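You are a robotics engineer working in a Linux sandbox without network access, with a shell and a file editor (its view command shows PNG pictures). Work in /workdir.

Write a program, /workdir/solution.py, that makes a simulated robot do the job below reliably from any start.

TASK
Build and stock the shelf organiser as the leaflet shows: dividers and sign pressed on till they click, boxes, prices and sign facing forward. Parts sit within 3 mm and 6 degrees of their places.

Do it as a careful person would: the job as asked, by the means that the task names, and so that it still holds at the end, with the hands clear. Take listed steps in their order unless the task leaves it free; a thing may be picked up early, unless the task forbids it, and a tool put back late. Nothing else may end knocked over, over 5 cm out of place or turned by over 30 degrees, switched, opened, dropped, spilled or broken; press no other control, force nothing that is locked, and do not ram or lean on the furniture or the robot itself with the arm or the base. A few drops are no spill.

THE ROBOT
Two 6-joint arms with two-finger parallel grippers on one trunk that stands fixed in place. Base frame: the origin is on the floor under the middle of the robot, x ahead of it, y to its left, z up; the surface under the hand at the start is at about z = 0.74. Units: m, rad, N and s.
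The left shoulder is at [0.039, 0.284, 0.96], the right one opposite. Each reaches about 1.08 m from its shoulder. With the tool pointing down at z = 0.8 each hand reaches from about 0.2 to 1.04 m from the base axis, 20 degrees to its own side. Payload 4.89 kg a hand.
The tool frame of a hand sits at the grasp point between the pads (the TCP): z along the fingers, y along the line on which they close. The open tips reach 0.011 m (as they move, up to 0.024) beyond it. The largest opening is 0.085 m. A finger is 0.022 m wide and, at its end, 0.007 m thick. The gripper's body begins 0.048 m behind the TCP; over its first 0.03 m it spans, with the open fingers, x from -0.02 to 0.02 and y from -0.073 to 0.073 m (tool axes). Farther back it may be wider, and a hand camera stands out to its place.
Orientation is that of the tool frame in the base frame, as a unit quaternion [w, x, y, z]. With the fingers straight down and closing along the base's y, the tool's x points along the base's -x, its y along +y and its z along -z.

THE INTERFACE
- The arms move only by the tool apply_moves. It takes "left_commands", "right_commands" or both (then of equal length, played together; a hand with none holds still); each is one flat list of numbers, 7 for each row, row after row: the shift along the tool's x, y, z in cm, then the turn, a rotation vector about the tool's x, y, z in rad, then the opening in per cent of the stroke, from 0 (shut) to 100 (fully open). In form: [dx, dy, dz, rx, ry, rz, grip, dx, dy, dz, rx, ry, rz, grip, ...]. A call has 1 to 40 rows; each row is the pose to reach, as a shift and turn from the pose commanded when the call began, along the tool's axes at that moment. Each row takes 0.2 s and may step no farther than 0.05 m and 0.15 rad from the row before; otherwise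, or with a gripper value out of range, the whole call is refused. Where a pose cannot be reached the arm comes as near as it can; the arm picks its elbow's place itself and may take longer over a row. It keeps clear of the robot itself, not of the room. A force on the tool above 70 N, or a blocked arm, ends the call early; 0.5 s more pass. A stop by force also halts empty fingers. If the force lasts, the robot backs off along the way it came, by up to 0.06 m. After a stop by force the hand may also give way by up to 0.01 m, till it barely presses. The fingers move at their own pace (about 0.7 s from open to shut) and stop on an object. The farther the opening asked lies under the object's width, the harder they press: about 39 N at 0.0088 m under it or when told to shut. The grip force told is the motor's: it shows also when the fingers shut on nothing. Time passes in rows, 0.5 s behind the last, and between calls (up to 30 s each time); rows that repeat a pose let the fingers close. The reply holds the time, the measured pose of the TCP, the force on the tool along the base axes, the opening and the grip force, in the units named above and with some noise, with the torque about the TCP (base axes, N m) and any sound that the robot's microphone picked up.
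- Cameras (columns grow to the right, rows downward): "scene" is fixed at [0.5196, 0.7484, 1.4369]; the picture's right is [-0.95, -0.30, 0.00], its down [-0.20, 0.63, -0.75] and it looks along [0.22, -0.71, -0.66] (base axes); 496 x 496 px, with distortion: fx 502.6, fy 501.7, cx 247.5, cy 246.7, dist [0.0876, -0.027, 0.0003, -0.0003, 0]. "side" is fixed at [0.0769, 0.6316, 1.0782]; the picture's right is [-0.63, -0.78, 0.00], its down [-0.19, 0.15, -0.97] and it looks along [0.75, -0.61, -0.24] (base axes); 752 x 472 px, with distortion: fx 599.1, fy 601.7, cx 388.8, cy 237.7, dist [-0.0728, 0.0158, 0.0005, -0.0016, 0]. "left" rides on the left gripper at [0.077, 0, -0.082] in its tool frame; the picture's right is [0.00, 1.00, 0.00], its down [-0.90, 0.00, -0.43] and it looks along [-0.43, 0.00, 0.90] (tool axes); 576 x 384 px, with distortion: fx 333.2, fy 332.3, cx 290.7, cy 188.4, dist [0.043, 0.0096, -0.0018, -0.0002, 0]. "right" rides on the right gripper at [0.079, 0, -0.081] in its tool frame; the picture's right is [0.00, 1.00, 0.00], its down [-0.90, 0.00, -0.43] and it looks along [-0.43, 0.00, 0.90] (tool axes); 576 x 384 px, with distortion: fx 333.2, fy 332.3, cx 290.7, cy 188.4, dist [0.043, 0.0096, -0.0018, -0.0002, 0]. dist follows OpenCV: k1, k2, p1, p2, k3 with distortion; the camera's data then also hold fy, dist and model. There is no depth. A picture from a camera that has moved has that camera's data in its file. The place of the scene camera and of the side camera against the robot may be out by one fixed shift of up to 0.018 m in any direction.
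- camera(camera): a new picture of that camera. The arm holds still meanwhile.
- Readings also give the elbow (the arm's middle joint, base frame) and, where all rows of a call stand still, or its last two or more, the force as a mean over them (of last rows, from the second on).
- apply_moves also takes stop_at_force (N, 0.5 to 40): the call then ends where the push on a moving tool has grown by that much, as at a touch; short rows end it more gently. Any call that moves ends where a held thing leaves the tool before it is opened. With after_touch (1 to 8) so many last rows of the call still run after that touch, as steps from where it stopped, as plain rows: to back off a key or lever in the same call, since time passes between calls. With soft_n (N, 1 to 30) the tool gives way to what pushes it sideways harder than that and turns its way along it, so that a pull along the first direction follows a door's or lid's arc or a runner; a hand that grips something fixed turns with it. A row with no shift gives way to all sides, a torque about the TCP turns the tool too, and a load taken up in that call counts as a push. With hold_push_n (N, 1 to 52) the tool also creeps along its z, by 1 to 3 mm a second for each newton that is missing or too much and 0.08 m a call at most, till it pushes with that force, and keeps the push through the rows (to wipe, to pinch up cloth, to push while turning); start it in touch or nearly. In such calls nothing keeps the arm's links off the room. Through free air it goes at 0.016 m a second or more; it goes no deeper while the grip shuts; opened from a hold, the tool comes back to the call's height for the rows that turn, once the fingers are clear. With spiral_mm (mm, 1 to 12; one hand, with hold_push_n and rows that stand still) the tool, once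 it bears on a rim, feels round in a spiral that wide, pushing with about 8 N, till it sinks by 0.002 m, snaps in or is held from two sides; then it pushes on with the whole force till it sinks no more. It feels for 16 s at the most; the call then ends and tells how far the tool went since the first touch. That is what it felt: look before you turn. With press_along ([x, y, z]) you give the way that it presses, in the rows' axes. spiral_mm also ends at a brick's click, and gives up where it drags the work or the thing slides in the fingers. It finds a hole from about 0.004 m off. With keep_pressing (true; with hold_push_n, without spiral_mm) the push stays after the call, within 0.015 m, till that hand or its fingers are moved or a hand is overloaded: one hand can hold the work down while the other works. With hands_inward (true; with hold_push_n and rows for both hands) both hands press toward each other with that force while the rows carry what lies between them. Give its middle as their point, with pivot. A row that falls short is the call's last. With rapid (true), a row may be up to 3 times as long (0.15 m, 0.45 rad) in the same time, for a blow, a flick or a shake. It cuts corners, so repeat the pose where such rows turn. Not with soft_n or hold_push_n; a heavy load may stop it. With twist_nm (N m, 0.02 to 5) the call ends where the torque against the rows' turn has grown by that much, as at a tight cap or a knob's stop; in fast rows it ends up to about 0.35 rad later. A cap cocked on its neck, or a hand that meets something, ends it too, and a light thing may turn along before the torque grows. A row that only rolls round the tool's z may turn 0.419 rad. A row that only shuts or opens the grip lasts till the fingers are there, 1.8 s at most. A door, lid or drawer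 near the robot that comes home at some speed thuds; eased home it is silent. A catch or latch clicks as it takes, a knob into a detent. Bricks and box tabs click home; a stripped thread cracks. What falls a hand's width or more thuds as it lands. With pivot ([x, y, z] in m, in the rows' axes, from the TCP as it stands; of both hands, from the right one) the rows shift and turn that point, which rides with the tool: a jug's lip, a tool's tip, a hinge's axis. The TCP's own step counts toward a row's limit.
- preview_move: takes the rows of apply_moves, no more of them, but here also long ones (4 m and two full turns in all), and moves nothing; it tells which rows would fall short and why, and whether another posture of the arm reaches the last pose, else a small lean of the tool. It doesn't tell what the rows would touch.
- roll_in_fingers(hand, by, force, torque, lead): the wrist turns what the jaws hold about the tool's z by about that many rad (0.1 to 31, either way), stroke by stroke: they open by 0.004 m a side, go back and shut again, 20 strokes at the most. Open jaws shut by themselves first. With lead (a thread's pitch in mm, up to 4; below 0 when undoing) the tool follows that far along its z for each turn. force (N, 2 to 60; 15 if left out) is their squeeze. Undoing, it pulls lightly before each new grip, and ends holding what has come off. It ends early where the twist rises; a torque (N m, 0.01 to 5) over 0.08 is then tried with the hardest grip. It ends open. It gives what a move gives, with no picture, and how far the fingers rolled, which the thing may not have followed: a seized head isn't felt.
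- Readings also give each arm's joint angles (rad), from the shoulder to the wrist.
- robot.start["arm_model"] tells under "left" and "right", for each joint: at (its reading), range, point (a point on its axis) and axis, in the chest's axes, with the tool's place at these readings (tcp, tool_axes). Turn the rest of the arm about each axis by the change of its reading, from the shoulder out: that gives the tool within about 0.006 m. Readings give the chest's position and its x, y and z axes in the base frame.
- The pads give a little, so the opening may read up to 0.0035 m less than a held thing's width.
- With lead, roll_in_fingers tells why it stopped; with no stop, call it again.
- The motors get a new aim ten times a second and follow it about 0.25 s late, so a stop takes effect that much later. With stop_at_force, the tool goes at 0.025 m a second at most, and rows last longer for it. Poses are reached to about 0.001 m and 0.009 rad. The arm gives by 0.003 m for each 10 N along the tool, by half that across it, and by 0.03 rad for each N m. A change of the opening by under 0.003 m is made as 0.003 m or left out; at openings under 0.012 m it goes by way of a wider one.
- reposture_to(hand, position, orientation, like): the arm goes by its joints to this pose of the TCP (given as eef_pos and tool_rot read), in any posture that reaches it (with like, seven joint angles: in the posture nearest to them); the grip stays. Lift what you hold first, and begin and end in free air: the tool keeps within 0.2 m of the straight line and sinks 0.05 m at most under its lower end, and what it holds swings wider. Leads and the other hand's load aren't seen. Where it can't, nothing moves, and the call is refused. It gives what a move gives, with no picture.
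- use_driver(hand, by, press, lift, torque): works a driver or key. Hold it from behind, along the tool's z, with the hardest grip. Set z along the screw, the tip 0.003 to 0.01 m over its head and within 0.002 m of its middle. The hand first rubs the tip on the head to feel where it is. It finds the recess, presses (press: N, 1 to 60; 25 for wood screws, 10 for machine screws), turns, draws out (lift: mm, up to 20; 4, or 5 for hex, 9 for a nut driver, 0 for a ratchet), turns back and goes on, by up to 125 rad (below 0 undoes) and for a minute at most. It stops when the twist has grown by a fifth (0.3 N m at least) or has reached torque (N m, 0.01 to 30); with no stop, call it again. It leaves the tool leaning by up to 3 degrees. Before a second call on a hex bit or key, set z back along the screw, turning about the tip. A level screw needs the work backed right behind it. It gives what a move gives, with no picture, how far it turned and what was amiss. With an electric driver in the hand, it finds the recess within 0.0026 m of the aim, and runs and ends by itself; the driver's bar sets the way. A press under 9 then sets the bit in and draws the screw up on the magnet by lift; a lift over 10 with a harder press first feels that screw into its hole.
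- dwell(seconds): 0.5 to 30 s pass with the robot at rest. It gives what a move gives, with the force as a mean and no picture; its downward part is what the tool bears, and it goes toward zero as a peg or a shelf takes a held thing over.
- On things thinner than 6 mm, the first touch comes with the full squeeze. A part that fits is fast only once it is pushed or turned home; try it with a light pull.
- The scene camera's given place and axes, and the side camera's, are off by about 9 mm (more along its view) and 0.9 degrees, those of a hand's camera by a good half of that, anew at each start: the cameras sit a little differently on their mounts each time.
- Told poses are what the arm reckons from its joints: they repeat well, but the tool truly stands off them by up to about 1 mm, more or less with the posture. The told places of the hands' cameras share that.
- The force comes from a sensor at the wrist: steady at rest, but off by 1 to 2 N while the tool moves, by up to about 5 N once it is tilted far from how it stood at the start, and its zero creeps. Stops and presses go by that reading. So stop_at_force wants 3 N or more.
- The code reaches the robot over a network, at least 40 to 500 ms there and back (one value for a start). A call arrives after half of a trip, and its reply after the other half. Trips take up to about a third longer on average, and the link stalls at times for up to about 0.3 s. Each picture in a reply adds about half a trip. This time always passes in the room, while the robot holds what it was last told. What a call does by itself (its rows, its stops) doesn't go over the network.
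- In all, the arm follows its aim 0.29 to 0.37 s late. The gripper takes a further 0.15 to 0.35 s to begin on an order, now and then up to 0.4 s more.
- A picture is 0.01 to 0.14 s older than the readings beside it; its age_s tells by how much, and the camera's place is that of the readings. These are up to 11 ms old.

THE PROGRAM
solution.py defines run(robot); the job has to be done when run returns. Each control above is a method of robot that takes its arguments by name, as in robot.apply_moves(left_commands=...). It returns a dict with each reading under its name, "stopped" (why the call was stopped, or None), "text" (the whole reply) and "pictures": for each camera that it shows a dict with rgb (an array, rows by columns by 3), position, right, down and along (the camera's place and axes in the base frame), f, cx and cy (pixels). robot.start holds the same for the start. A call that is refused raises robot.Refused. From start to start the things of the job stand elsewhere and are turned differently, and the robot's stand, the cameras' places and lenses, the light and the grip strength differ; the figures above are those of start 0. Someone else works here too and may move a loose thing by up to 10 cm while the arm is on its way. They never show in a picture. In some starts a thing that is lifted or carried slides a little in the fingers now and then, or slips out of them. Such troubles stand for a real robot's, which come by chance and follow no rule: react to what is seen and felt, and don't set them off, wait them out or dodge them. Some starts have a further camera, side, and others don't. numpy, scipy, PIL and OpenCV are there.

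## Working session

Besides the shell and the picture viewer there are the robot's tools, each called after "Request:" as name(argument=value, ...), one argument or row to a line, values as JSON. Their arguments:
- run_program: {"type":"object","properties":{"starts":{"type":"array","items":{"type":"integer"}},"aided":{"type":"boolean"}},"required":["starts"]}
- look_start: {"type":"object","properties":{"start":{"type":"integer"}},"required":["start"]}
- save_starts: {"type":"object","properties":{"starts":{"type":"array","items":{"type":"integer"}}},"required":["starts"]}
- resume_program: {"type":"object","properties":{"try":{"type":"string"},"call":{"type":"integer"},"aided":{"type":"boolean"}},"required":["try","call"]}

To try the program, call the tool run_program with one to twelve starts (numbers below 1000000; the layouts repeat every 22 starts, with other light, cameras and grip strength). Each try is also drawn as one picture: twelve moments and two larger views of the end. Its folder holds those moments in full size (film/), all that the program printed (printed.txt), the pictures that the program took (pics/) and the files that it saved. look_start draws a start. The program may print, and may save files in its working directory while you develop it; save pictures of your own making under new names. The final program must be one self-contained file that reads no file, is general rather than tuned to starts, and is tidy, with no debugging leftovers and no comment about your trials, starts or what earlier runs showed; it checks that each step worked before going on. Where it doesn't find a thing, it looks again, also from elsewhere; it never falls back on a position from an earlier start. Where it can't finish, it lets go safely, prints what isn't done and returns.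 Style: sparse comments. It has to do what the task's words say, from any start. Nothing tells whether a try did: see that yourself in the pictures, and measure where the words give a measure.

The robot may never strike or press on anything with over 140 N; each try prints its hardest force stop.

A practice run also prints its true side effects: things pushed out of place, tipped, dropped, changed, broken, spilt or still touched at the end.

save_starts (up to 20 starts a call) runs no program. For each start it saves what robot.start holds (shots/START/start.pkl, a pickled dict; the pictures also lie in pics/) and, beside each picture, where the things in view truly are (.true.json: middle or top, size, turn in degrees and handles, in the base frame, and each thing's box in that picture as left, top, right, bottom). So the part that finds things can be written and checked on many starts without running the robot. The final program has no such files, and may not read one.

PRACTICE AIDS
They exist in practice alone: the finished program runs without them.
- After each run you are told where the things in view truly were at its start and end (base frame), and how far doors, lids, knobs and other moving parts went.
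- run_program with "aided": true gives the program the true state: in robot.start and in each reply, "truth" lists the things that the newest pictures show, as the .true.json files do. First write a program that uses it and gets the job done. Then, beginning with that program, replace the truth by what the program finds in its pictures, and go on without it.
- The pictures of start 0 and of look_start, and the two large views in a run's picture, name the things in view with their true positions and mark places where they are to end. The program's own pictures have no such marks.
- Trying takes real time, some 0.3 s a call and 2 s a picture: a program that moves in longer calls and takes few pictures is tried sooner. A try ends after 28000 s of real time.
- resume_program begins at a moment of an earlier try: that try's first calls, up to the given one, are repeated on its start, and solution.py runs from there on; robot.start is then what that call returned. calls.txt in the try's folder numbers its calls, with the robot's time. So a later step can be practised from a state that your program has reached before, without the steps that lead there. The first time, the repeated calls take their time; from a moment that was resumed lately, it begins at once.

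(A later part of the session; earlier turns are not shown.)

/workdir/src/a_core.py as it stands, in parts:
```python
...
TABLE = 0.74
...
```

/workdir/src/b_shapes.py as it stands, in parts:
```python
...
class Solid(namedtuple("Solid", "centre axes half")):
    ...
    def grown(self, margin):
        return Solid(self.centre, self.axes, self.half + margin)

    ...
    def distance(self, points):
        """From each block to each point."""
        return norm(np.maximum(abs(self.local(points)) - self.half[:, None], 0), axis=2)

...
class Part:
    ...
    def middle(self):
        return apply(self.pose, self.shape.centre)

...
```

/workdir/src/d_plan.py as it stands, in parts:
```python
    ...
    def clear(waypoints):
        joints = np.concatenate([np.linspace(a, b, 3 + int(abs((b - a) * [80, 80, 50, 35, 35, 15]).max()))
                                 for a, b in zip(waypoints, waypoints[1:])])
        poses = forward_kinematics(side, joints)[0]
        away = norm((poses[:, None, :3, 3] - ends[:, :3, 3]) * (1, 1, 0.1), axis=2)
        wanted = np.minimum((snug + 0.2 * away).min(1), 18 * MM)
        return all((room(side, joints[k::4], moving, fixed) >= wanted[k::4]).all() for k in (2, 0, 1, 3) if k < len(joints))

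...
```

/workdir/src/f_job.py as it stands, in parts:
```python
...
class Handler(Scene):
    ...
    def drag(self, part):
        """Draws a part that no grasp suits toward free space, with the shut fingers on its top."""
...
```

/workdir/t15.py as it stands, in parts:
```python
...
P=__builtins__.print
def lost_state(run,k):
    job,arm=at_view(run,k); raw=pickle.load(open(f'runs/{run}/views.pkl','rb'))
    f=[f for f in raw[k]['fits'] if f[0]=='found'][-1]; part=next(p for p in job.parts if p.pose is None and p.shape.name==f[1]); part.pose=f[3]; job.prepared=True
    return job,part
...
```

```bash
cd /workdir; cat src/e_scene.py; cat src/z_dev.py
```

```text
# ---------------------------------------------------------------- the table and what is on it

SURVEY = ((0.62, 0.6), (0.82, 0.6), (0.82, 0.35), (0.62, 0.35), (0.62, 0.1), (0.8, 0.1))
# Rounds of a search: the shift of a fresh overview, if any; how far off to look; the score that will do.
SEARCH = ((None, 0.38, SURE), (None, 0.24, 0.7), (None, 0.3, PLAUSIBLE), ((0, 0), 0.3, 0.7), (None, 0.24, PLAUSIBLE),
          ((-0.07, -0.1), 0.3, PLAUSIBLE), ((0.04, 0.08), 0.3, PLAUSIBLE))
PARKED = shift(0.55, 0.6, 1.1) @ DOWN
KIT = [(LEAFLET, WHITE | DARK | ORANGE | PINK | TEAL, 1), (SIGN, DARK | RED, 1), (RACK, WOOD, 1),
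       *((BOX, colour, 2) for colour in LANES), (DIVIDER, WHITE, 4), *((CLIP, colour, 1) for colour in LANES)]
VANTAGES = np.array([[looking_at((0, 0, 0), azimuth, elevation, distance, roll) for roll in range(0, 360, 45)]
                     for azimuth in range(0, 360, 20) for elevation in (30, 45, 62, 80)
                     for distance in (0.22, 0.3, 0.42)])


class Scene:
    def __init__(self, robot):
        self.robot = robot
        self.arms = {side: Arm(robot, side) for side in SIDES}
        self.table = Solid.of([(450, 1500, -900, 900, 700, TABLE / MM)])
        self.base = Part(BASE, DARK)
        self.parts = [self.base]
        self.shunned, self.prepared, self.loosened = [], False, False
        self.chance = np.random.default_rng(0)

    def all(self, *shapes):
        return [part for part in self.parts if part.shape in shapes]

    def riders(self, carrier):
        return [part for part in self.parts if part.carrier is carrier]

    def put(self, carrier, pose):
        carrier.pose = pose
        for part in self.riders(carrier):
            part.pose = pose @ part.place

    def others(self, *parts):
        return solid_of(part for part in self.parts if part.pose is not None and part not in parts)

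    def obstacles(self, *parts):
        return Solid.join([self.others(*parts), self.table])

    def partner(self, arm):
        return next(other for other in self.arms.values() if other is not arm)

    def park(self, arm):
        parked = mirrored(arm.side, PARKED)
        if apart(arm.pose, parked)[0] > 0.02:
            self.move(arm, parked)

    def travel(self, arm, tool):
        """Parks the other hand and takes this one to the pose."""
        try:
            self.park(self.partner(arm))
        except Blocked:
            self.park(arm)
            self.park(self.partner(arm))
        self.move(arm, tool)

    def move(self, arm, tool, reserved=NOTHING):
        """Takes the hand to the pose, round everything that is known."""
        joints, stretch = inverse_kinematics(arm.side, tool)
        other = self.partner(arm)
        moving = Solid.join([hand(arm.gap)] + ([arm.held.shape.solid.at(arm.hold)] if arm.held else []))
        fixed = Solid.join([self.obstacles(arm.held), body(other.side, other.pose, other.gap).grown(0.02), reserved])
        waypoints = reachable(joints, stretch) and route(arm.side, arm.joints, joints, moving, fixed)
        if not waypoints:
            raise Blocked(f"the {arm.side} hand has no free way")
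        if arm.follow(waypoints):
            raise Trouble(f"the {arm.side} hand was stopped on its way")

    def lift_clear(self, arm):
        """Raises a hand above whatever may stand on the table."""
        height = TABLE + 0.23 - arm.pose[2, 3]
        if height > 0.01:
            with suppress(Blocked):
                self.move(arm, forward_kinematics(arm.side, raised(arm.side, arm.joints, height))[0])

    def snap(self, arm):
        return View(arm, self.robot.camera(camera=arm.side)["pictures"][arm.side])

    def views_from(self, arm, tools):
        views = []
        for tool in tools:
            if reachable(*inverse_kinematics(arm.side, tool)):
                self.travel(arm, tool)
                views.append(self.snap(arm))
        return views

    def overview(self, offset=(0, 0)):
        return [view for arm in self.arms.values() for view in self.views_from(
            arm, [mirrored(arm.side, shift(x + offset[0], y + offset[1], 1.08) @ DOWN) for x, y in SURVEY])]

    def look(self, target, merit, earlier=(), busy=None, reserved=NOTHING):
        """A picture of the target from the best place that a hand can get to, away from the earlier ones.

        A busy arm stays where it is, and the reserved space is left to it. None if there is no such place.
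        """
        arms = [arm for arm in self.arms.values() if arm is not busy]
        tools = shift(target) @ VANTAGES
        eyes = (tools[:, 0] @ CAMERA)[:, :3, 3]
        merits = np.array([merit(eye) for eye in eyes], float)
        for view in earlier:
            merits *= np.clip(norm(eyes - view.camera[:3, 3], axis=1) / 0.25, 0, 1)
        scores = np.array([merits[:, None] / (8 + strain(arm.side, tools)) for arm in arms])
        fixed = Solid.join([self.obstacles(), reserved])
        for index in np.argsort(-scores, axis=None)[:np.count_nonzero(scores > 0)]:
            which, *vantage = np.unravel_index(index, scores.shape)
            arm, tool = arms[which], tools[tuple(vantage)]
            if room(arm.side, inverse_kinematics(arm.side, tool[None])[0], hand(STROKE), fixed)[0] > 0.019:
                try:
                    self.move(arm, tool, reserved) if busy else self.travel(arm, tool)
                except Blocked:
                    continue
                if arm.gap < 0.06 and not arm.held:
                    arm.grip(STROKE)
                return self.snap(arm)
        return None

    def survey(self):
        """Finds the table and every part, and calibrates the cameras on the fingers and the base."""
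        views, stills = self.overview(), {}
        for arm in self.arms.values():
            own = [view for view in views if view.arm is arm]
            stills[arm], arm.tint = pad_view(arm, own), table_tint(own)
        self.table = find_table(views)
        found = search(self.base, views, self.others(), self.table, self.area(0.08), [UPRIGHT])
        if not found:
            raise Trouble("the base is not in sight")
        self.base.pose = found[0][1].pose
        facing(self.base, views, self.others(self.base))
        for arm in self.arms.values():
            way = self.base.middle - mirrored(arm.side, shift(SHOULDER))[:3, 3]
            heading = np.degrees(np.arctan2(way[1], way[0]))
            views += self.views_from(arm, [looking_at(self.base.middle, heading + azimuth, 55, 0.42, roll) for azimuth, roll
                                           in ((-35, -70), (0, -100), (0, 0), (0, 100), (35, 70))])
            if calibrate(arm, self.base, [view for view in views if view.arm is arm], stills[arm]) < PLAUSIBLE:
                raise Trouble("the base does not show as it should")
        self.table = find_table(views)
        for shape, colour, count in KIT:
            parts = [Part(shape, colour) for _ in range(count)]
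            found = search(parts[0], views, self.others(), self.table, self.area(0.12 if shape is LEAFLET else 0),
                           shape.rests[:2 if shape is DIVIDER else 1], count)
            self.parts += parts
            for part, (score, guess) in itertools.zip_longest(parts, found, fillvalue=(0, None)):
                part.pose, part.unsure = guess.pose if score > 0.3 else None, score < 0.65 and shape is not LEAFLET
            if shape is RACK:
                self.fill_rack(parts[0], views)
        self.parts = [part for part in self.parts if part.shape is not LEAFLET or part.pose is not None]
        for part in self.all(*MOVABLE):
            if part.unsure:
                part.forget()
                part.unsure = False
                self.find(part)
            elif part.pose is not None:
                fit(part, best_views(part, views, self.others(part)), self.others(part), sliding(3, 3))
                self.face(part, views)

    def area(self, margin=0.0):
        corners = self.table.corners()[0, :, :2]
        return corners.min(0) + margin, corners.max(0) - margin

    def fill_rack(self, rack, views):
        """Puts the grey stops on the side of the rack that shows more grey."""
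        def greyness(pose):
            return sum(hue(Part(BACK_STOP, DARK, pose @ slot), views, self.others()) for slot in SLOTS[:3])

        if rack.pose is None:
            self.find(rack)
        for k, slot in enumerate(SLOTS):
            stop = Part(BACK_STOP, DARK) if k < 3 else Part(FRONT_STOP, CLEAR)
            stop.carrier, stop.place = rack, slot
            self.parts.append(stop)
        self.put(rack, max(rack.pose, rack.pose @ spin(Z, 180), key=greyness))
        stops = self.riders(rack)
        others = self.others(rack, *stops)
        fit(rack, best_views(rack, views, others), others, sliding(3, 2), riders=stops)

    def face(self, part, views):
        """Makes sure which way the part's front looks, if its marks can be seen."""
        if not part.shape.marks:
            return
        points, normal, _ = part.shape.marks[0]
        others, closer = self.others(part), []
        cover = Solid.join([others, self.table.grown(-MM)])

        def merit(eye):
            sights = [(apply(rival.pose, points), rival.pose[:3, :3] @ normal) for rival in flipped(part)]
            return max((1 - cover.hides(mark, eye).mean()) * ((eye - mark[0]) @ out / norm(eye - mark[0]) - 0.25)
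                       / norm(eye - mark[0]) for mark, out in sights)

        while (lead := facing(part, views + closer, others)) < 15 and len(closer) < 3:
            view = self.look(part.middle, merit, closer)
            if view is None:
                break
            closer.append(view)
            fit(part, closer, others, sliding(3, 3))
        part.unsure = lead < 15

    def audit(self, views):
        """Forgets the loose parts that the views do not show where they were."""
        for part in self.all(RACK, *MOVABLE):
            if part.pose is not None and part.carrier is None:
                others, seen = self.others(part), part.at(part.pose)
                near = [view for view in views if norm(view.camera[:3, 3] - part.middle) < 0.55]
                if sum(map(len, outlines([part], near, others))) > 150 and support(part, near, others) < 0.6:
                    fit(seen, near, others, sliding(4, 4))
                    note("audit", seen, near, part.pose, None, part, likeness(seen, near, others))
                    if likeness(seen, near, others) < 0.4:
                        part.forget()

    def find(self, part):
        """Looks for a part round where it was last, then all over the table."""
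        for rider in self.riders(part):
            rider.pose = None
        for arm in self.arms.values():
            self.lift_clear(arm)
        spots = [apply(pose, part.shape.centre) for pose in part.trail]
        target, views = next((spot for spot in spots[::-1] if norm((spot - spots[0])[:2]) < 0.15), None), []
        for offset, distance, enough in SEARCH:
            if offset:
                views = self.overview(offset)
                found = search(part, views, self.others(), self.table, self.area(), part.shape.rests)
                target, views = found[0][1].middle if found else target, []
            if target is None:
                continue
            target = np.r_[target[:2], min(target[2], TABLE + 0.05)]
            views = self.circle(target, max(distance, 2.5 * part.shape.radius), views)
            self.audit(views)
            score, guess = self.locate(part, views, target)
            note("found", guess, views, target, score)
            if score > enough:
                self.put(part, guess.pose)
                self.face(part, views)
                return
            target = guess.middle if score > 0.4 else target
        raise Trouble(f"the {part} is not to be found")

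    def circle(self, target, distance, views):
        """The views and three more of the target, from about that distance."""
        cover = self.others()
        points = target + 0.03 * np.array([Z, X + Z / 2, Y + Z / 2, Z / 2 - X, Z / 2 - Y])

        def merit(eye):
            sight = eye - target
            fitness = np.exp(-((norm(sight) - distance) / 0.12) ** 2 - ((sight[2] / norm(sight) - 0.85) / 0.35) ** 2)
            return fitness * (1.1 - cover.hides(points, eye).mean())

        for _ in range(3):
            views = views + list(filter(None, [self.look(target, merit, views)]))
        return views

    def locate(self, part, views, target):
        """The likeliest pose of a part near the target, with its score."""
        shape, others = part.shape, self.others()
        found = search(part, views, others, self.table, (target[:2] - 0.2, target[:2] + 0.2), shape.rests)
        for pose in self.haunts(part):
            guess = part.at(pose)
            fit(guess, views, others, np.r_[3 * MM, 3 * MM, 0 if shape in (BASE, RACK) else 3 * MM, 0, 0, rad(3)])
            found.append((likeness(guess, views, others), guess))
        if shape not in (BASE, RACK, LEAFLET):
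            score, guess = trace(part, views, [other for other in self.parts if other.pose is not None], target)
            found.append((score - 0.03, guess and self.laid(guess, score, views)))
        score, guess = max(found + [(0, None)], key=lambda entry: entry[0])
        if guess and part.trail and shape is RACK:
            guess.pose = min((guess.pose @ flip for flip in shape.alike), key=lambda pose: apart(pose, part.trail[-1])[1])
        elif guess and part.taken_at is not None and shape in STOPS and guess.pose[2, 2] < 0.7:
            guess.pose = min((guess.pose @ flip for flip in shape.alike), key=lambda pose: norm(pose[:3, 3] - part.taken_at)
                             - 0.1 * pose[2, 2] - 0.001 * pose[2, 1])
        return score, guess

    def haunts(self, part):
        """The poses in which a missing part is worth trying first."""
        poses = part.trail[-2:]
        if part.shape in STOPS:
            poses += [rack.pose @ slot for rack in self.all(RACK) if rack.pose is not None for slot in SLOTS]
        return poses + [self.base.pose @ step.place for step in STEPS if step.shape is part.shape and self.base.pose is not None]

    def laid(self, part, score, views):
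        """The part lying level on what is beneath it, if the views bear that out; else as it is."""
        shape, others = part.shape, self.others()
        pose, rest = max(itertools.product([part.pose @ flip for flip in shape.alike], shape.rests),
                         key=lambda pair: pair[0][2, :3] @ pair[1][2, :3])
        tilt = np.cross(pose[:3, :3] @ rest[2, :3], Z)
        level = part.at(shift(part.middle) @ frame(turn(tilt)) @ shift(-part.middle) @ pose)
        lifts = np.array([shift(0, 0, height * MM) for height in np.arange(-5, 5, 0.25)])
        free = gaps(level.solid, lifts, self.obstacles()) > 0
        if pose[2, :3] @ rest[2, :3] > 0.98 and free.any() and not free[0]:
            level.pose = lifts[free.argmax()] @ level.pose
            fit(level, views, others, sliding(2, 2))
            if likeness(level, views, others) > score - 0.06:
                return level
        return part.at(pose)

    def anchor(self, view, near, hands=NOTHING):
        """The base's pose by this picture, if it shows it well enough near the point; else None."""
        rigid = [part for part in self.riders(self.base) if part.shape is DIVIDER]
        others = Solid.join([self.others(self.base, *rigid), hands])
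        base, *riders = [part.at(part.pose) for part in [self.base, *rigid]]
        fit(base, [view], others, np.array([6 * MM, 6 * MM, 1.5 * MM, 0, 0, rad(1.5)]), shift(near), riders)
        agreement, doubt = support(base, [view], others, riders), vagueness([base, *riders], view, others, shift(near))
        note("base", base, view, self.base.pose, None, agreement, doubt / MM, (base.pose @ inv(self.base.pose) @ shift(near))[:3, 3] / MM - near / MM)
        return base.pose if agreement > 0.6 and doubt < MM else None

    def anchored(self, views, near, arm=None):
        """The views that show the base, each set right by it; the arm's own view moves the base instead."""
        good = []
        for view in filter(None, views):
            pose = self.anchor(view, near, NOTHING if arm in (None, view.arm) else body(arm.side, arm.pose, arm.gap))
            if pose is not None:
                if view.arm is arm:
                    self.put(self.base, pose)
                view.told = self.base.pose @ inv(pose) @ view.told
                good.append(view)
        return good


# ---------------------------------------------------------------- dev hooks
import pickle, time, traceback, base64, zlib
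DEV = dict(job=None, calls=0, n=0, views=[], t=0, truth=[], told=set(), steps=set(), drops={})
SHAPES = {s.name: s for s in (BASE, DIVIDER, BACK_STOP, FRONT_STOP, CLIP, BOX, SIGN, RACK, LEAFLET)}
np.set_printoptions(suppress=True, precision=4, linewidth=200)

def dump_state(job):
    return dict(parts=[(p.shape.name, p.colour, p.pose, p.place) for p in job.parts], table=tuple(job.table),
                more=[(p.carrier and job.parts.index(p.carrier), list(p.trail), p.taken_at, p.unsure) for p in job.parts],
                arms={k: (a.mount, a.tint, a.opening, a.pose) for k, a in job.arms.items()})

def load_state(job, st):
    job.parts = [Part(SHAPES[n], c, pose) for n, c, pose, _ in st['parts']]
    for p, (_, _, _, place), (c, last, at, unsure) in zip(job.parts, st['parts'], st['more']):
        p.carrier, p.trail, p.taken_at, p.unsure = None if c is None else job.parts[c], last if isinstance(last, list) else [last] * (last is not None), at, unsure
        p.place = next((s.place for s in STEPS if place is not None and np.allclose(s.place, place)), place)
    job.base = job.parts[0]; job.table = Solid(*st['table']); job.prepared = st.get('prepared', False)
    for k, a in job.arms.items(): a.mount, a.tint, a.opening = st['arms'][k][:3]

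def delta(pose, ref, axes):
    R = axes[:3, :3]
    return f"{(R.T @ (pose[:3,3]-ref[:3,3]) / MM).round(1)}{np.degrees(R.T @ rotvec(pose[:3,:3] @ ref[:3,:3].T)).round(1)}"

def kin(t, p):
    return p.shape.name in t['name'] and COLOUR_NAMES.get(p.colour, '') in t['name']

def true_error(part):
    ts = [t for t in DEV['truth'] if kin(t, part)]; b = [t for t in DEV['truth'] if 'base' in t['name']]
    if not ts or not b or part.place is None: return ''
    t = min(ts, key=lambda t: norm(np.array(t['centre']) - part.middle)); B = DEV['job'].base.pose
    e = B[:3, :3].T @ (np.array(t['centre']) - np.r_[b[0]['centre'][:2], TABLE]) - apply(part.place, part.shape.centre) + 0.2 * MM * Y * (part.shape is BOX)
    return f"TRUE {(e / MM).round(1)} yaw {(t['yaw'] - b[0]['yaw'] + 180) % 360 - 180} tilt {t['tilt']}"

def note(tag, *a):
    job = DEV['job']; head = f"[{DEV['calls']} {DEV['t']:.0f}s] {tag}"
    if tag == 'found':
        part, views, target, score = a
        print(head, *[f"v{v.n}" for v in views], part, part and part.middle.round(3), part and part.pose[2, :3].round(2), f"{score:.2f}")
        for v in views if part else (): DEV['views'][v.n].setdefault('fits', []).append((tag, part.shape.name, part.colour, part.pose, part.pose, v.told))
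    elif tag in ('seen', 'hold', 'base', 'done', 'audit'):
        part, views, ref = a[:3]; axes = a[3] if a[3] is not None else ref
        views = views if isinstance(views, list) else [views]; c = shift(part.shape.centre)
        print(head, *[f"v{v.n}" for v in views], delta(part.pose @ c, ref @ c, axes) if tag != 'base' else a[-1].round(1),
              *[f"{x:.2f}" for x in a[4:] if isinstance(x, float)], f"{part} {true_error(a[4])}" if tag in ('done', 'audit') else '')
        for v in views: DEV['views'][v.n].setdefault('fits', []).append((tag, part.shape.name, part.colour, part.pose, ref, v.told))
    elif tag == 'leg':
        print(head, a[0], a[0].middle.round(3), [(l.side[0], 'xyz'[abs(l.grasp.pose[:3,1]).argmax()] + f"{l.grasp.width*1e3:.0f}", (-l.grasp.pose[:3,2]).round(1).tolist(), l.station.pose[:2,3].round(2).tolist(), l.station.drop) for l in a[1]])
    else:
        print(head, *[(x.round(1) if isinstance(x, np.ndarray) else round(x, 4) if isinstance(x, float) else 'force' if isinstance(x, str) and 'force on the tool changed' in x and len(x) < 250 else x) for x in a])

class Spy:
    def __init__(self, robot): self.r = robot; self.start = robot.start; self.Refused = robot.Refused
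    def __getattr__(self, name):
        def call(**k):
            DEV['calls'] += 1; r = getattr(self.r, name)(**k); DEV['t'] = r.get('t', DEV['t'])
            if name != 'camera':
                rows = next((v for q, v in k.items() if q.endswith('_commands')), [])
                with open('replies.txt', 'a') as fh: fh.write(f"#{DEV['calls']} {[q for q in k]} n={len(rows)//7} last={rows[-7:]} {r['text']!r}\n")
            if name == 'camera':
                DEV['pic'] = r['pictures'][k['camera']]; T = r.get('truth') or []; DEV['truth'] = T = T['things'] if isinstance(T, dict) else T
                job = DEV['job']
                for t in T if DEV.get('surveyed') else ():
                    c = np.array(t['centre']); ps = [p for p in job.parts if kin(t, p)]; key = (t['name'], *(c * 100).round())
                    if ps and all(p.pose is None or norm(p.middle - c) > 0.008 for p in ps) and key not in DEV['told']:
                        DEV['told'].add(key); print(f"[{DEV['calls']}]   ??", t['name'], t['centre'], t['yaw'], 'tilt', t['tilt'], 'known' if all(p.pose is not None for p in ps) else 'lost')
            if r.get('heard') or (r['stopped'] and 'changed by as much' not in r['stopped']): print(f"[{DEV['calls']}]   !!", r.get('heard'), (r['stopped'] or '')[:110])
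            return r
        return call

_snap = Scene.snap
def snap(self, arm):
    v = _snap(self, arm); p = dict(DEV['pic']); p['png'] = cv2.imencode('.png', p.pop('rgb'))[1]
    v.n = len(DEV['views']); DEV['views'].append(dict(side=arm.side, tag=str(v.n), pic=p, tool=arm.pose, gap=arm.gap, state=dump_state(self), truth=DEV['truth']))
    return v
Scene.snap = snap

_init = Scene.__init__
def init(self, robot):
    _init(self, robot); DEV['job'] = self
Scene.__init__ = init

_advance = Job.advance
def advance(self, step):
    n = STEPS.index(step)
    if n >= STOP_AT: raise SystemError('stop')
    if n not in DEV['steps']:
        DEV['steps'].add(n); DEV['n'] = n
        pickle.dump(dict(dump_state(self), step=n, calls=DEV['calls'], prepared=True), open(f'state{n}.pkl', 'wb'))
        print(f"=== step {n} call {DEV['calls']}")
    return _advance(self, step)
Job.advance = advance

_survey = Scene.survey
def survey(self):
    _survey(self); DEV['surveyed'] = True; pickle.dump(dict(dump_state(self), calls=DEV['calls']), open('survey.pkl', 'wb'))
Scene.survey = survey

_follow = Arm.follow
def follow(self, waypoints, rest=2):
    n = DEV['n']
    if self.held and DEV['steps'] and n in DROPS and n not in DEV['drops']:
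        rng = np.random.default_rng([n, int(abs(DEV['job'].base.pose[1, 3]) * 1e5)]); DEV['drops'][n] = True; rows = []
        self.play = lambda poses, rest=0: rows.extend(poses); _follow(self, waypoints); del self.play
        k = min(len(rows) - 1, int(rng.uniform(*DROP_SPAN) * len(rows))); part = self.held; out = []
        if k > 30: self.play(rows[:k - 30]); rows = rows[k - 30:]; k = 30
        for i, pose in enumerate(rows[:k + 4]):
            s = inv(self.pose) @ pose; out += [*(100 * s[:3, 3]), *rotvec(s[:3, :3]), 0 if self.opening == 0 and i < k else 100 * min(STROKE, self.opening if i < k else self.grasp.width + 0.012) / STROKE]
        self.read(self.robot.apply_moves(**{self.side + '_commands': np.round(out, 5).tolist()}))
        self.opening = min(STROKE, self.grasp.width + 0.012); print(f"[{DEV['calls']}] INJECTED drop of {part} at", (self.pose @ self.hold)[:3, 3].round(3))
        self.feel('left the tool')
    return _follow(self, waypoints, rest)
Arm.follow = follow
RESUME, STOP_AT, DROPS, DROP_SPAN = None, 99, (), (0, 0.7)
_run = run
def run(robot):
    global RESUME
    if RESUME:
        RESUME = pickle.loads(zlib.decompress(base64.b64decode(RESUME))); DEV['calls'] = RESUME['calls']; DEV['surveyed'] = True
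        Scene.survey = lambda self: load_state(self, RESUME)
    t0 = time.process_time(); import sys; out = sys.stdout; sys.stdout = open('log.txt', 'w', buffering=1)
    try: _run(Spy(robot))
    except BaseException: print(traceback.format_exc()[-900:])
    print('cpu', round(time.process_time() - t0), 'calls', DEV['calls'], 'views', len(DEV['views']), 't', DEV['t'])
    pickle.dump(DEV['views'], open('views.pkl', 'wb')); sys.stdout = out
    print(''.join([l for l in open('log.txt') if not l.startswith(('[', '===', ' '))][-3:])[-300:])
```

```bash
cd /workdir; cat t15.py; echo ------; cat t6.py; echo -----; cat t10.py; cat build.py
```

```text
from t10 import *
P=__builtins__.print
def lost_state(run,k):
    job,arm=at_view(run,k); raw=pickle.load(open(f'runs/{run}/views.pkl','rb'))
    f=[f for f in raw[k]['fits'] if f[0]=='found'][-1]; part=next(p for p in job.parts if p.pose is None and p.shape.name==f[1]); part.pose=f[3]; job.prepared=True
    return job,part
if __name__=='__main__':
  for run,k in(('020_start29',124),('020_start32',206),('020_start31',113)):
    job,part=lost_state(run,k); others=job.others(part)
    P(run,part.middle.round(3),'gap0',gaps(part.solid,np.array([shift(0,0,h*MM) for h in (0,3,6)]),others,.04).round(4))
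    for l in (0.02,0.04): P(l,[(int(h),round(gaps(part.solid,np.array([shift(f*l*turn(rad(h)*Z)[:,0]+3*MM*Z) for f in np.linspace(0,1,9)]),others,.04).min()*1e3,1)) for h in range(0,360,20)].__repr__().replace('np.float64',''))
    skin=apply(part.pose,part.shape.skin); spot=skin[np.argmax(skin[:,2]-2*norm((skin-part.middle)[:,:2],axis=1))]
    touches=[Grasp(inv(part.pose)@shift(spot)@spin(Y,-lean)@spin(Z,yaw)@DOWN@shift(0,0,-fingertip(0)-lean*MM/5),0,0,0.04,lean/30,False) for lean in(0,20,40) for yaw in range(-90,91,30)]
    P(spot.round(3),np.round([leeway('left',t,Station(part.pose,0*Z),job.obstacles(part))*1e3 for t in touches],1))
------
"""kinematic dry run of the planning on surveyed layouts"""
from dv import *
import dv,os,traceback
G=vars(dv)
LOG=[]
def nt(tag,*a):
    if tag=='leg': LOG.append(a[0].shape.name[:2]+':'+a[1][0].side[0]+f"{np.degrees(np.arccos(min(1,-(a[1][0].station.pose@a[1][0].grasp.pose)[2,2]))):.0f}")
    if tag=='pull': LOG.append(f'PULL{a[0].round()[:2]}{a[1]}')
    if tag=='difficulty': LOG.append(f'D{a[0].max():.1f}/{a[0].sum():.0f}')
G['note']=nt
G['print']=lambda m:LOG.append('!'+m[4:30])
def play(self,poses,rest=0,**o):
    self.pose=poses[-1]; self.gap=self.opening if self.opening>0 else self.want; self.rows=getattr(self,'rows',0)+len(poses)+rest+3.5
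    if self.held: self.held.pose=self.pose@self.hold
    if 'hold_push_n' in o: self.heard='snap'
    if 'stop_at_force' in o and self.held: return None
Arm.play=play
def read(self,r): self.pose=mirrored(self.side,PARKED); self.gap=.085
Arm.read=read
_c=Handler.close_on
def close_on(self,arm,part,grasp):
    arm.want=grasp.width; _c(self,arm,part,grasp._replace(width=grasp.width+(.004 if part.shape is BOX else 0)) if 0 else grasp)
Handler.close_on=close_on
_g=Arm.grip
def grip(self,o):
    _g(self,o)
    if hasattr(self,'want') and abs(o-self.want+.004)<1e-6: self.gap=self.want
Arm.grip=grip
Scene.snap=lambda self,arm:types.SimpleNamespace(camera=arm.pose@CAMERA,arm=arm,told=np.eye(4))
Handler.confirm=lambda *a:True
Handler.inspect_hold=lambda *a:1
Scene.anchor=lambda self,*a:self.base.pose
Handler.check=lambda *a:True
def _find(self,p): LOG.append('find'); self.put(p,p.trail[-1])
Scene.find=_find
_sv=Handler.side_view
def sv(self,arm,tools):
    v=_sv(self,arm,tools)
    if v is None: LOG.append('(nosv)')
    else:
        s=v.camera[:3,3]-arm.held.middle; c=abs(s@arm.pose[:3,1])/norm(s)
        if c<.4: LOG.append(f'(sv{c:.1f})')
    return v
Handler.side_view=sv
def job_for(s):
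    job=Job(types.SimpleNamespace(start=None,Refused=KeyError))
    if os.path.exists(f'tmp/survey{s}.pkl'):
        st=pickle.load(open(f'tmp/survey{s}.pkl','rb')); job.parts=[Part(SH[n],CLEAR if n=='front stop' else c,p) for n,c,p,_ in st['parts']]; job.table=Solid(*st['table'])
    else:
        cal,P,tb=pickle.load(open(f'tmp/parts{s}.pkl','rb')); job.parts=[Part(SH[n],c,p) for n,c,p in P]; job.table=Solid(*tb)
        if s==10: job.parts.pop(1)
        rack=job.all(RACK)[0]; k=1 if rack.pose[1,0]<0 else -1
        for sl in SLOTS: job.parts.append(Part(BACK_STOP,DARK,rack.pose@sl) if sl[0,3]*k>0 else Part(FRONT_STOP,CLEAR,rack.pose@sl))
    rack=job.all(RACK)[0]
    for p in job.all(*STOPS): p.carrier,p.place=rack,inv(rack.pose)@p.pose
    job.base=job.parts[0]; return job
if __name__=='__main__':
  for s in eval(sys.argv[1]):
    job=job_for(s); LOG.clear(); t0=time.time()
    try: job.work(); job.withdraw()
    except Exception: LOG.insert(0,'FAIL '+traceback.format_exc()[-400:])
    __builtins__.print(s,f'cpu {time.time()-t0:.0f} sim {sum(a.rows for a in job.arms.values())*.2:.0f}',' '.join(LOG)[:600])
-----
"""state at a view -> job with a kinematic robot"""
from t6 import *
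def at_view(run,k):
    raw=pickle.load(open(f'runs/{run}/views.pkl','rb')); st=raw[k]['state']
    job=Job(types.SimpleNamespace(start=None,Refused=KeyError))
    job.parts=[Part(SH[n],c,p) for n,c,p,_ in st['parts']]
    for p,(_,_,_,place),(c,last,at,unsure) in zip(job.parts,st['parts'],st['more']):
        p.carrier,p.trail,p.taken_at,p.unsure=None if c is None else job.parts[c],last if isinstance(last,list) else [last]*(last is not None),at,unsure
        p.place=next((s.place for s in STEPS if place is not None and np.allclose(s.place,place)),place)
    job.base=job.parts[0]; job.table=Solid(*st['table'])
    for s,a in job.arms.items(): a.mount,a.tint,a.opening,a.pose=st["arms"][s]; a.gap=a.opening
    return job,job.arms[raw[k]['side']]
if __name__=='__main__':
  for run,k,sh in(('013_start15',81,FRONT_STOP),('013_start12',128,SIGN)):
    job,arm=at_view(run,k); part=min(job.all(sh),key=lambda p:norm(p.middle-arm.pose[:3,3])); arm.held=part; arm.hold=inv(arm.pose)@part.pose; arm.gap=.005
    print(arm.side,arm.pose[:3].round(2),part.middle)
    down=.058 if sh is FRONT_STOP else .018
    tool=shift(0,0,-down)@arm.pose; tools=[arm.pose,tool,tool@shift(0,0,-.06)]
    reserved=Solid.join([body(arm.side,t,STROKE).grown(.03) for t in tools]); o=job.partner(arm)
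    target=(part.middle+np.r_[part.middle[:2],TABLE])/2; T=shift(target)@VANTAGES
    s=strain(o.side,T); ok=np.isfinite(s); print('reach',ok.sum())
    for name,fx in(('obst',job.obstacles()),('res',Solid.join([job.obstacles(),reserved]))):
        r=room(o.side,inverse_kinematics(o.side,T[ok])[0],hand(STROKE),fx); print(name,(r>.019).sum())
    eyes=(T[ok]@CAMERA)[:,:3,3][r>.019]-part.middle; print(np.unique(eyes.round(2),axis=0)[:20].tolist())
    print(_sv if 0 else '', __import__('t6')._sv(job,arm,tools))
"""python3 build.py [final] [stop=N] [resume=runs/X/stateN.pkl] [extra=file]"""
import sys,glob,base64,zlib,pickle,re
opt=dict(a.split('=') if '=' in a else (a,1) for a in sys.argv[1:])
s=''.join(open(f).read() for f in sorted(glob.glob('src/[a-y]_*.py')))
if 'final' in opt:
    s=re.sub(r'(?m)^ *note\(.*\n','',s)
else:
    s+=open('src/z_dev.py').read()
    if 'stop' in opt: s+=f"STOP_AT={opt['stop']}\n"
    if 'drops' in opt: s+=f"DROPS={opt['drops']}\n"
    if 'resume' in opt:
        b=open(opt['resume'],'rb').read(); s+=f"RESUME={base64.b64encode(zlib.compress(b))!r}\n"; print('call',pickle.loads(b)['calls'])
    if 'extra' in opt: s+=open(opt['extra']).read()
compile(s,'solution.py','exec'); open('solution.py','w').write(s)
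```

```bash
cd /workdir; python3 build.py final; cp -r src src_019; cat > t16.py <<'EOF'
from t15 import *
for run,k in(('020_start29',124),('020_start32',206),('020_start31',113)):
    job,part=lost_state(run,k)
    P(run, job.table.centre, job.table.half, job.table.grown(-0.05*(X+Y)).distance(np.r_[part.middle[:2],TABLE][None]))
    LOG.clear()
    P(job.drag(part),LOG)
EOF
python3 t16.py
```

```text
Traceback (most recent call last):
  File "/workdir/t16.py", line 1, in <module>
    from t15 import *
  File "/workdir/t15.py", line 2, in <module>
    P=__builtins__.print
      ^^^^^^^^^^^^^^^^^^
AttributeError: 'dict' object has no attribute 'print'
```

```bash
cd /workdir; sed -n 1,270p src/c_vision.py
```

```text
# ---------------------------------------------------------------- pictures

class View:
    """One picture of a hand camera, freed of distortion."""

    def __init__(self, arm, picture):
        self.arm, self.tool, self.fingers = arm, arm.pose, fingers(arm.gap).at(arm.pose)
        self.lens = np.array([[picture["f"], 0, picture["cx"]], [0, picture["fy"], picture["cy"]], [0, 0, 1]])
        axes = np.array([picture["right"], picture["down"], picture["along"]]).T
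        self.told = frame(Rotation.from_matrix(axes).as_matrix(), picture["position"])
        height, width = picture["rgb"].shape[:2]
        u, v = cv2.initUndistortRectifyMap(self.lens, np.array(picture["dist"], float), None, self.lens,
                                           (width, height), cv2.CV_32FC1)
        self.inside = (u > 2) & (v > 2) & (u < width - 3) & (v < height - 3)
        self.image = cv2.GaussianBlur(cv2.remap(picture["rgb"].astype(np.float32), u, v, cv2.INTER_CUBIC,
                                                borderMode=cv2.BORDER_REPLICATE), (0, 0), 0.6)

    @property
    def camera(self):
        return self.told @ self.arm.mount

    @property
    def matrix(self):
        return self.lens @ inv(self.camera)[:3]

    def project(self, points):
        matrix = self.matrix
        rays = points @ matrix[:, :3].T + matrix[:, 3]
        depth = np.maximum(rays[..., 2:], 0.005)
        return rays[..., :2] / depth, depth

    def chroma(self):
        red, green, blue = np.moveaxis(np.log(cv2.GaussianBlur(self.image, (0, 0), 0.7).clip(0) + 4), 2, 0)
        return red - green, (red + green) / 2 - blue, (red + green + blue) / 3

    @cached_property
    def colours(self):
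        """The colour classes of each pixel, taken against the table's colour."""
        red, yellow, light = self.chroma()
        red, yellow = red - self.arm.tint[0], yellow - self.arm.tint[1]
        rosy = red - 0.42 * yellow
        tan = (abs(yellow) < 0.08) & (abs(rosy) < 0.05)
        light -= np.percentile(light[tan], 70) if tan.mean() > 0.03 else np.percentile(light, 90)
        plain = (yellow < -0.05) & (abs(rosy) < 0.1)
        classes = {TAN: tan & (light > -0.7), WOOD: (yellow > 0.11) & (yellow < 0.5) & (abs(rosy) < 0.1),
                   ORANGE: (yellow > 0.2) & (rosy < 0.15), PINK: (rosy > 0.11) & (red < 0.48) & (yellow < 0.15),
                   RED: (red > 0.48) & (rosy > 0.3), TEAL: (red < -0.2) & (rosy < -0.13),
                   WHITE: plain & (light > -0.35), DARK: (light < -0.5) & (yellow < 0.11) & (abs(rosy) < 0.12)}
        return sum(mask * np.uint8(bit) for bit, mask in classes.items())

    def uncovered(self, solid):
        """The pixels that show neither the fingers nor the solid."""
        mask = self.inside.astype(np.uint8)
        blocks = Solid.join([solid, self.fingers.grown(2 * MM)])
        for outline, depth in zip(*self.project(blocks.corners())):
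            if depth.max() > 0.02:
                cv2.fillConvexPoly(mask, cv2.convexHull(outline.clip(-2e4, 2e4).round().astype(np.int32)), 0)
        return mask

    def sees(self, points, solid):
        pixels, depth = self.project(points)
        seen = (depth[:, 0] > 0.02) & (pixels > 8).all(1) & (pixels < np.array(self.inside.shape[::-1]) - 9).all(1)
        seen[seen] = self.pick(self.inside, pixels[seen])
        if seen.any():
            blocks = Solid.join([solid.grown(-0.2 * MM), self.fingers.grown(1.5 * MM)])
            seen[seen] = ~blocks.hides(points[seen], self.camera[:3, 3])
        return seen

    @staticmethod
    def pick(image, pixels):
        return image[tuple(pixels.round().astype(int).T[::-1])]

    def from_above(self, image, corner, cell, size, height):
        """The image as it falls on a level grid whose rows run along y."""
        plane = np.array([[cell, 0, corner[0]], [0, cell, corner[1]], [0, 0, height], [0, 0, 1]])
        matrix = self.matrix @ plane
        ahead = matrix[2, 0] * np.arange(size[0]) + matrix[2, 1] * np.arange(size[1])[:, None] + matrix[2, 2] > 0.03
        level = cv2.warpPerspective(image, matrix, tuple(size), flags=cv2.INTER_LINEAR | cv2.WARP_INVERSE_MAP)
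        return level * ahead[..., None]

    def over(self, table):
        """The pixels whose rays end on the table."""
        cell = 4 * MM
        size = (2 * table.half[0, :2] / cell).astype(int) - 2
        corner = table.centre[0] - table.axes[0] @ np.r_[(size - 1) * cell / 2, -table.half[0, 2]]
        plane = np.r_[np.c_[table.axes[0, :, :2] * cell, corner], [Z]]
        return cv2.warpPerspective(np.ones(size[::-1], np.uint8), self.matrix @ plane, self.inside.shape[::-1],
                                   flags=cv2.INTER_NEAREST)


def table_tint(views):
    """The table's chroma: the commonest one that is not grey and lies at the table's height."""
    samples = []
    for view in views:
        level = view.from_above(np.dstack(view.chroma()), (0.65, -0.5), 0.005, (80, 200), TABLE).reshape(-1, 3)
        samples.append(level[level[:, 2] > np.median(view.chroma()[2]), :2])
    samples = np.concatenate(samples)
    tint = np.median(samples, 0)
    for _ in range(5):
        tint = samples[norm(samples - tint, axis=1) < 0.05].mean(0)
    return tint


# ---------------------------------------------------------------- fitting parts to edges

class Outline:
    """The edge points of a part that a view shows; pull is their shift in pixels per metre."""

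    def __init__(self, part, view, solid):
        shape, points = part.shape, apply(part.pose, part.shape.edges)
        sight = apply(inv(part.pose), view.camera[:3, 3]) - shape.edges
        seen = (sight * shape.rims + shape.ways).prod(1) <= 0
        seen[seen] = view.sees(points[seen], solid)
        pixels, depth = view.project(points[seen])
        matrix = view.matrix[:, :3]
        slope = (matrix[:2] - pixels[..., None] * matrix[2]) / depth[..., None]
        along = (slope @ (shape.ways[seen] @ part.pose[:3, :3].T)[..., None])[..., 0]
        length = norm(along, axis=1)
        keep = length * depth[:, 0] > 60
        self.view, self.points, self.pixels = view, points[seen][keep], pixels[keep]
        self.along = along[keep] / length[keep, None]
        self.normal = self.along[:, ::-1] * (-1, 1)
        self.pull = (self.normal[:, None] @ slope[keep])[:, 0]

    def __len__(self):
        return len(self.points)

    def jacobian(self, pivot):
        return np.c_[self.pull @ pivot[:3, :3], np.cross(self.points - pivot[:3, 3], self.pull) @ pivot[:3, :3]]

    def contrast(self, offsets):
        """The strength of the colour step at all but the outermost offsets along the normals."""
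        grid = (self.pixels[:, None, None] + offsets[..., None, None] * self.normal[:, None, None]
                + np.array([-1.5, 0, 1.5])[:, None] * self.along[:, None, None]).astype(np.float32)
        profile = cv2.remap(self.view.image, grid.reshape(len(self), -1, 2), None, cv2.INTER_LINEAR,
                            borderMode=cv2.BORDER_REPLICATE).reshape(len(self), -1, 3, 3).mean(2)
        return norm(profile[:, 2:] - profile[:, :-2], axis=2) * 140 / (profile.mean((1, 2))[:, None] + 40)

    def nearest(self, width):
        """The offset to the likeliest edge within the width, and its weight."""
        offsets = np.arange(-width - 1, width + 1.01, 0.5)
        strength = self.contrast(offsets[None])
        peak = (strength[:, 1:-1] >= strength[:, :-2]) & (strength[:, 1:-1] > strength[:, 2:])
        merit = peak * np.sqrt(strength[:, 1:-1]) * np.exp(-(offsets[2:-2] / width) ** 2)
        best, rows = merit.argmax(1), np.arange(len(self))
        left, middle, right = (strength[rows, best + k] for k in range(3))
        offset = offsets[best + 2] + 0.25 * (left - right) / np.minimum(left - 2 * middle + right, -1e-6)
        return offset, peak.any(1) * np.clip((middle - 3) / 8, 0, 1)


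def outlines(group, views, others):
    others = Solid.join([others, solid_of(group)])
    return [outline for outline in (Outline(part, view, others) for part in group for view in views) if len(outline)]


def twist(vector):
    return frame(turn(vector[3:]), vector[:3])


def robust_step(jacobian, offset, weight, width, spread, drift):
    step = np.zeros(len(spread))
    stiffness = 1 / np.maximum(spread, 1e-7) ** 2
    for scale in (1, 0.5, 0.3, 0.2, 0.2, 0.2):
        weighted = jacobian.T * weight / (1 + ((offset - jacobian @ step) / (scale * width)) ** 2)
        step = np.linalg.solve(weighted @ jacobian + np.diag(stiffness), weighted @ offset - stiffness * drift)
    return step


def sweep(found, pivot, reach):
    """The twist within reach that lays the outlines on the most edges."""
    wide = np.argsort(-reach * np.r_[1, 1, 1, [0.04] * 3])[:3]
    twists = np.zeros((13 ** 3, 6))
    twists[:, wide] = np.array(list(itertools.product(np.linspace(-1, 1, 13), repeat=3))) * reach[wide]
    score = np.zeros(len(twists))
    for outline in found:
        jacobian = outline.jacobian(pivot)
        spacing = np.maximum(abs(jacobian) @ reach / 20, 0.7)
        strength = outline.contrast(np.arange(-21, 22) * spacing[:, None])
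        merit = (strength / (strength + 15))[::2]
        index = np.rint((jacobian / spacing[:, None])[::2] @ twists.T).astype(int) + 20
        score += np.take_along_axis(merit, index.clip(0, 40), 1).sum(0)
    return twists[score.argmax()]


def sliding(mm, degrees):
    return np.array([mm * MM, mm * MM, 0, 0, 0, rad(degrees)])


def fit(part, views, others, reach, pivot=None, riders=()):
    """Moves the part and its riders onto the edges in the views, by a twist about the pivot within about reach."""
    pivot = shift(part.middle) if pivot is None else pivot
    group = [part, *riders]
    starts, total = [member.pose for member in group], np.zeros(6)
    for stage in ("wide", "narrow", 3, 2, 1.5):
        found = outlines(group, views, others)
        if not found:
            return
        moved = shift(pivot[:3, :3] @ total[:3]) @ pivot
        if stage in ("wide", "narrow"):
            total += sweep(found, moved, reach if stage == "wide" else reach / 4)
        else:
            offset, weight = np.concatenate([outline.nearest(stage) for outline in found], 1)
            jacobian = np.concatenate([outline.jacobian(moved) for outline in found])
            total += robust_step(jacobian, offset, weight, stage, reach / 2, total)
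        for member, start in zip(group, starts):
            member.pose = pivot @ twist(total) @ inv(pivot) @ start


def vagueness(group, view, others, pivot):
    """How far, for each pixel of error, a level shift at the pivot stays open in this view."""
    knowledge = np.eye(4) / np.array([0.01, 0.01, 0.002, 0.05]) ** 2
    for outline in outlines(group, [view], others):
        jacobian = outline.jacobian(pivot)[:, [0, 1, 2, 5]]
        offset, weight = outline.nearest(2)
        knowledge = knowledge + jacobian.T * weight * (abs(offset) < 1) @ jacobian
    return np.sqrt(np.linalg.inv(knowledge).diagonal()[:2].sum())


def support(part, views, others, riders=()):
    """The share of the part's visible edges that the views show where they should be."""
    found = outlines([part, *riders], views, others)
    if not found:
        return 0.0
    offset, weight = np.concatenate([outline.nearest(2) for outline in found], 1)
    return (np.minimum(2 * weight, 1) * (abs(offset) < 1)).sum() / (len(offset) + 10)


def best_fit(part, views, others, reaches, pivot=None):
    """Fits a copy of the part within ever wider reaches, of which a wider one has to do clearly better."""
    score, best = -1.0, None
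    for reach in reaches:
        guess = part.at(part.pose)
        fit(guess, views, others, reach, pivot)
        rival = support(guess, views, others)
        if rival > score + 0.05:
            score, best = rival, guess
        if score > 0.8:
            break
    return score, best


def tally(part, points, colour, views, others):
    """How many of the part's points show the colour, and how many show at all."""
    points, solid = apply(part.pose, points), Solid.join([others, part.solid])
    hits = count = 0
    for view in views:
        seen = points[view.sees(points, solid)]
        if len(seen):
            pixels = view.project(seen)[0]
            first = np.unique((pixels / 2).round(), axis=0, return_index=True)[1]
            hits += np.count_nonzero(view.pick(view.colours, pixels[first]) & colour)
            count += len(first)
    return hits, count


def hue(part, views, others):
    hits, count = tally(part, part.shape.skin, part.colour, views, others)
    return hits / (count + 3)


def likeness(part, views, others):
    """How well edges and colour bear out a part there; nothing counts for one that lies within another."""
    if part.shape is not LEAFLET and (others.distance(apply(part.pose, part.shape.skin)) == 0).any(0).mean() > 0.3:
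        return 0.0
    return support(part, views, others) * min(1, hue(part, views, others) / 0.4)


def marking(part, views, others):
```

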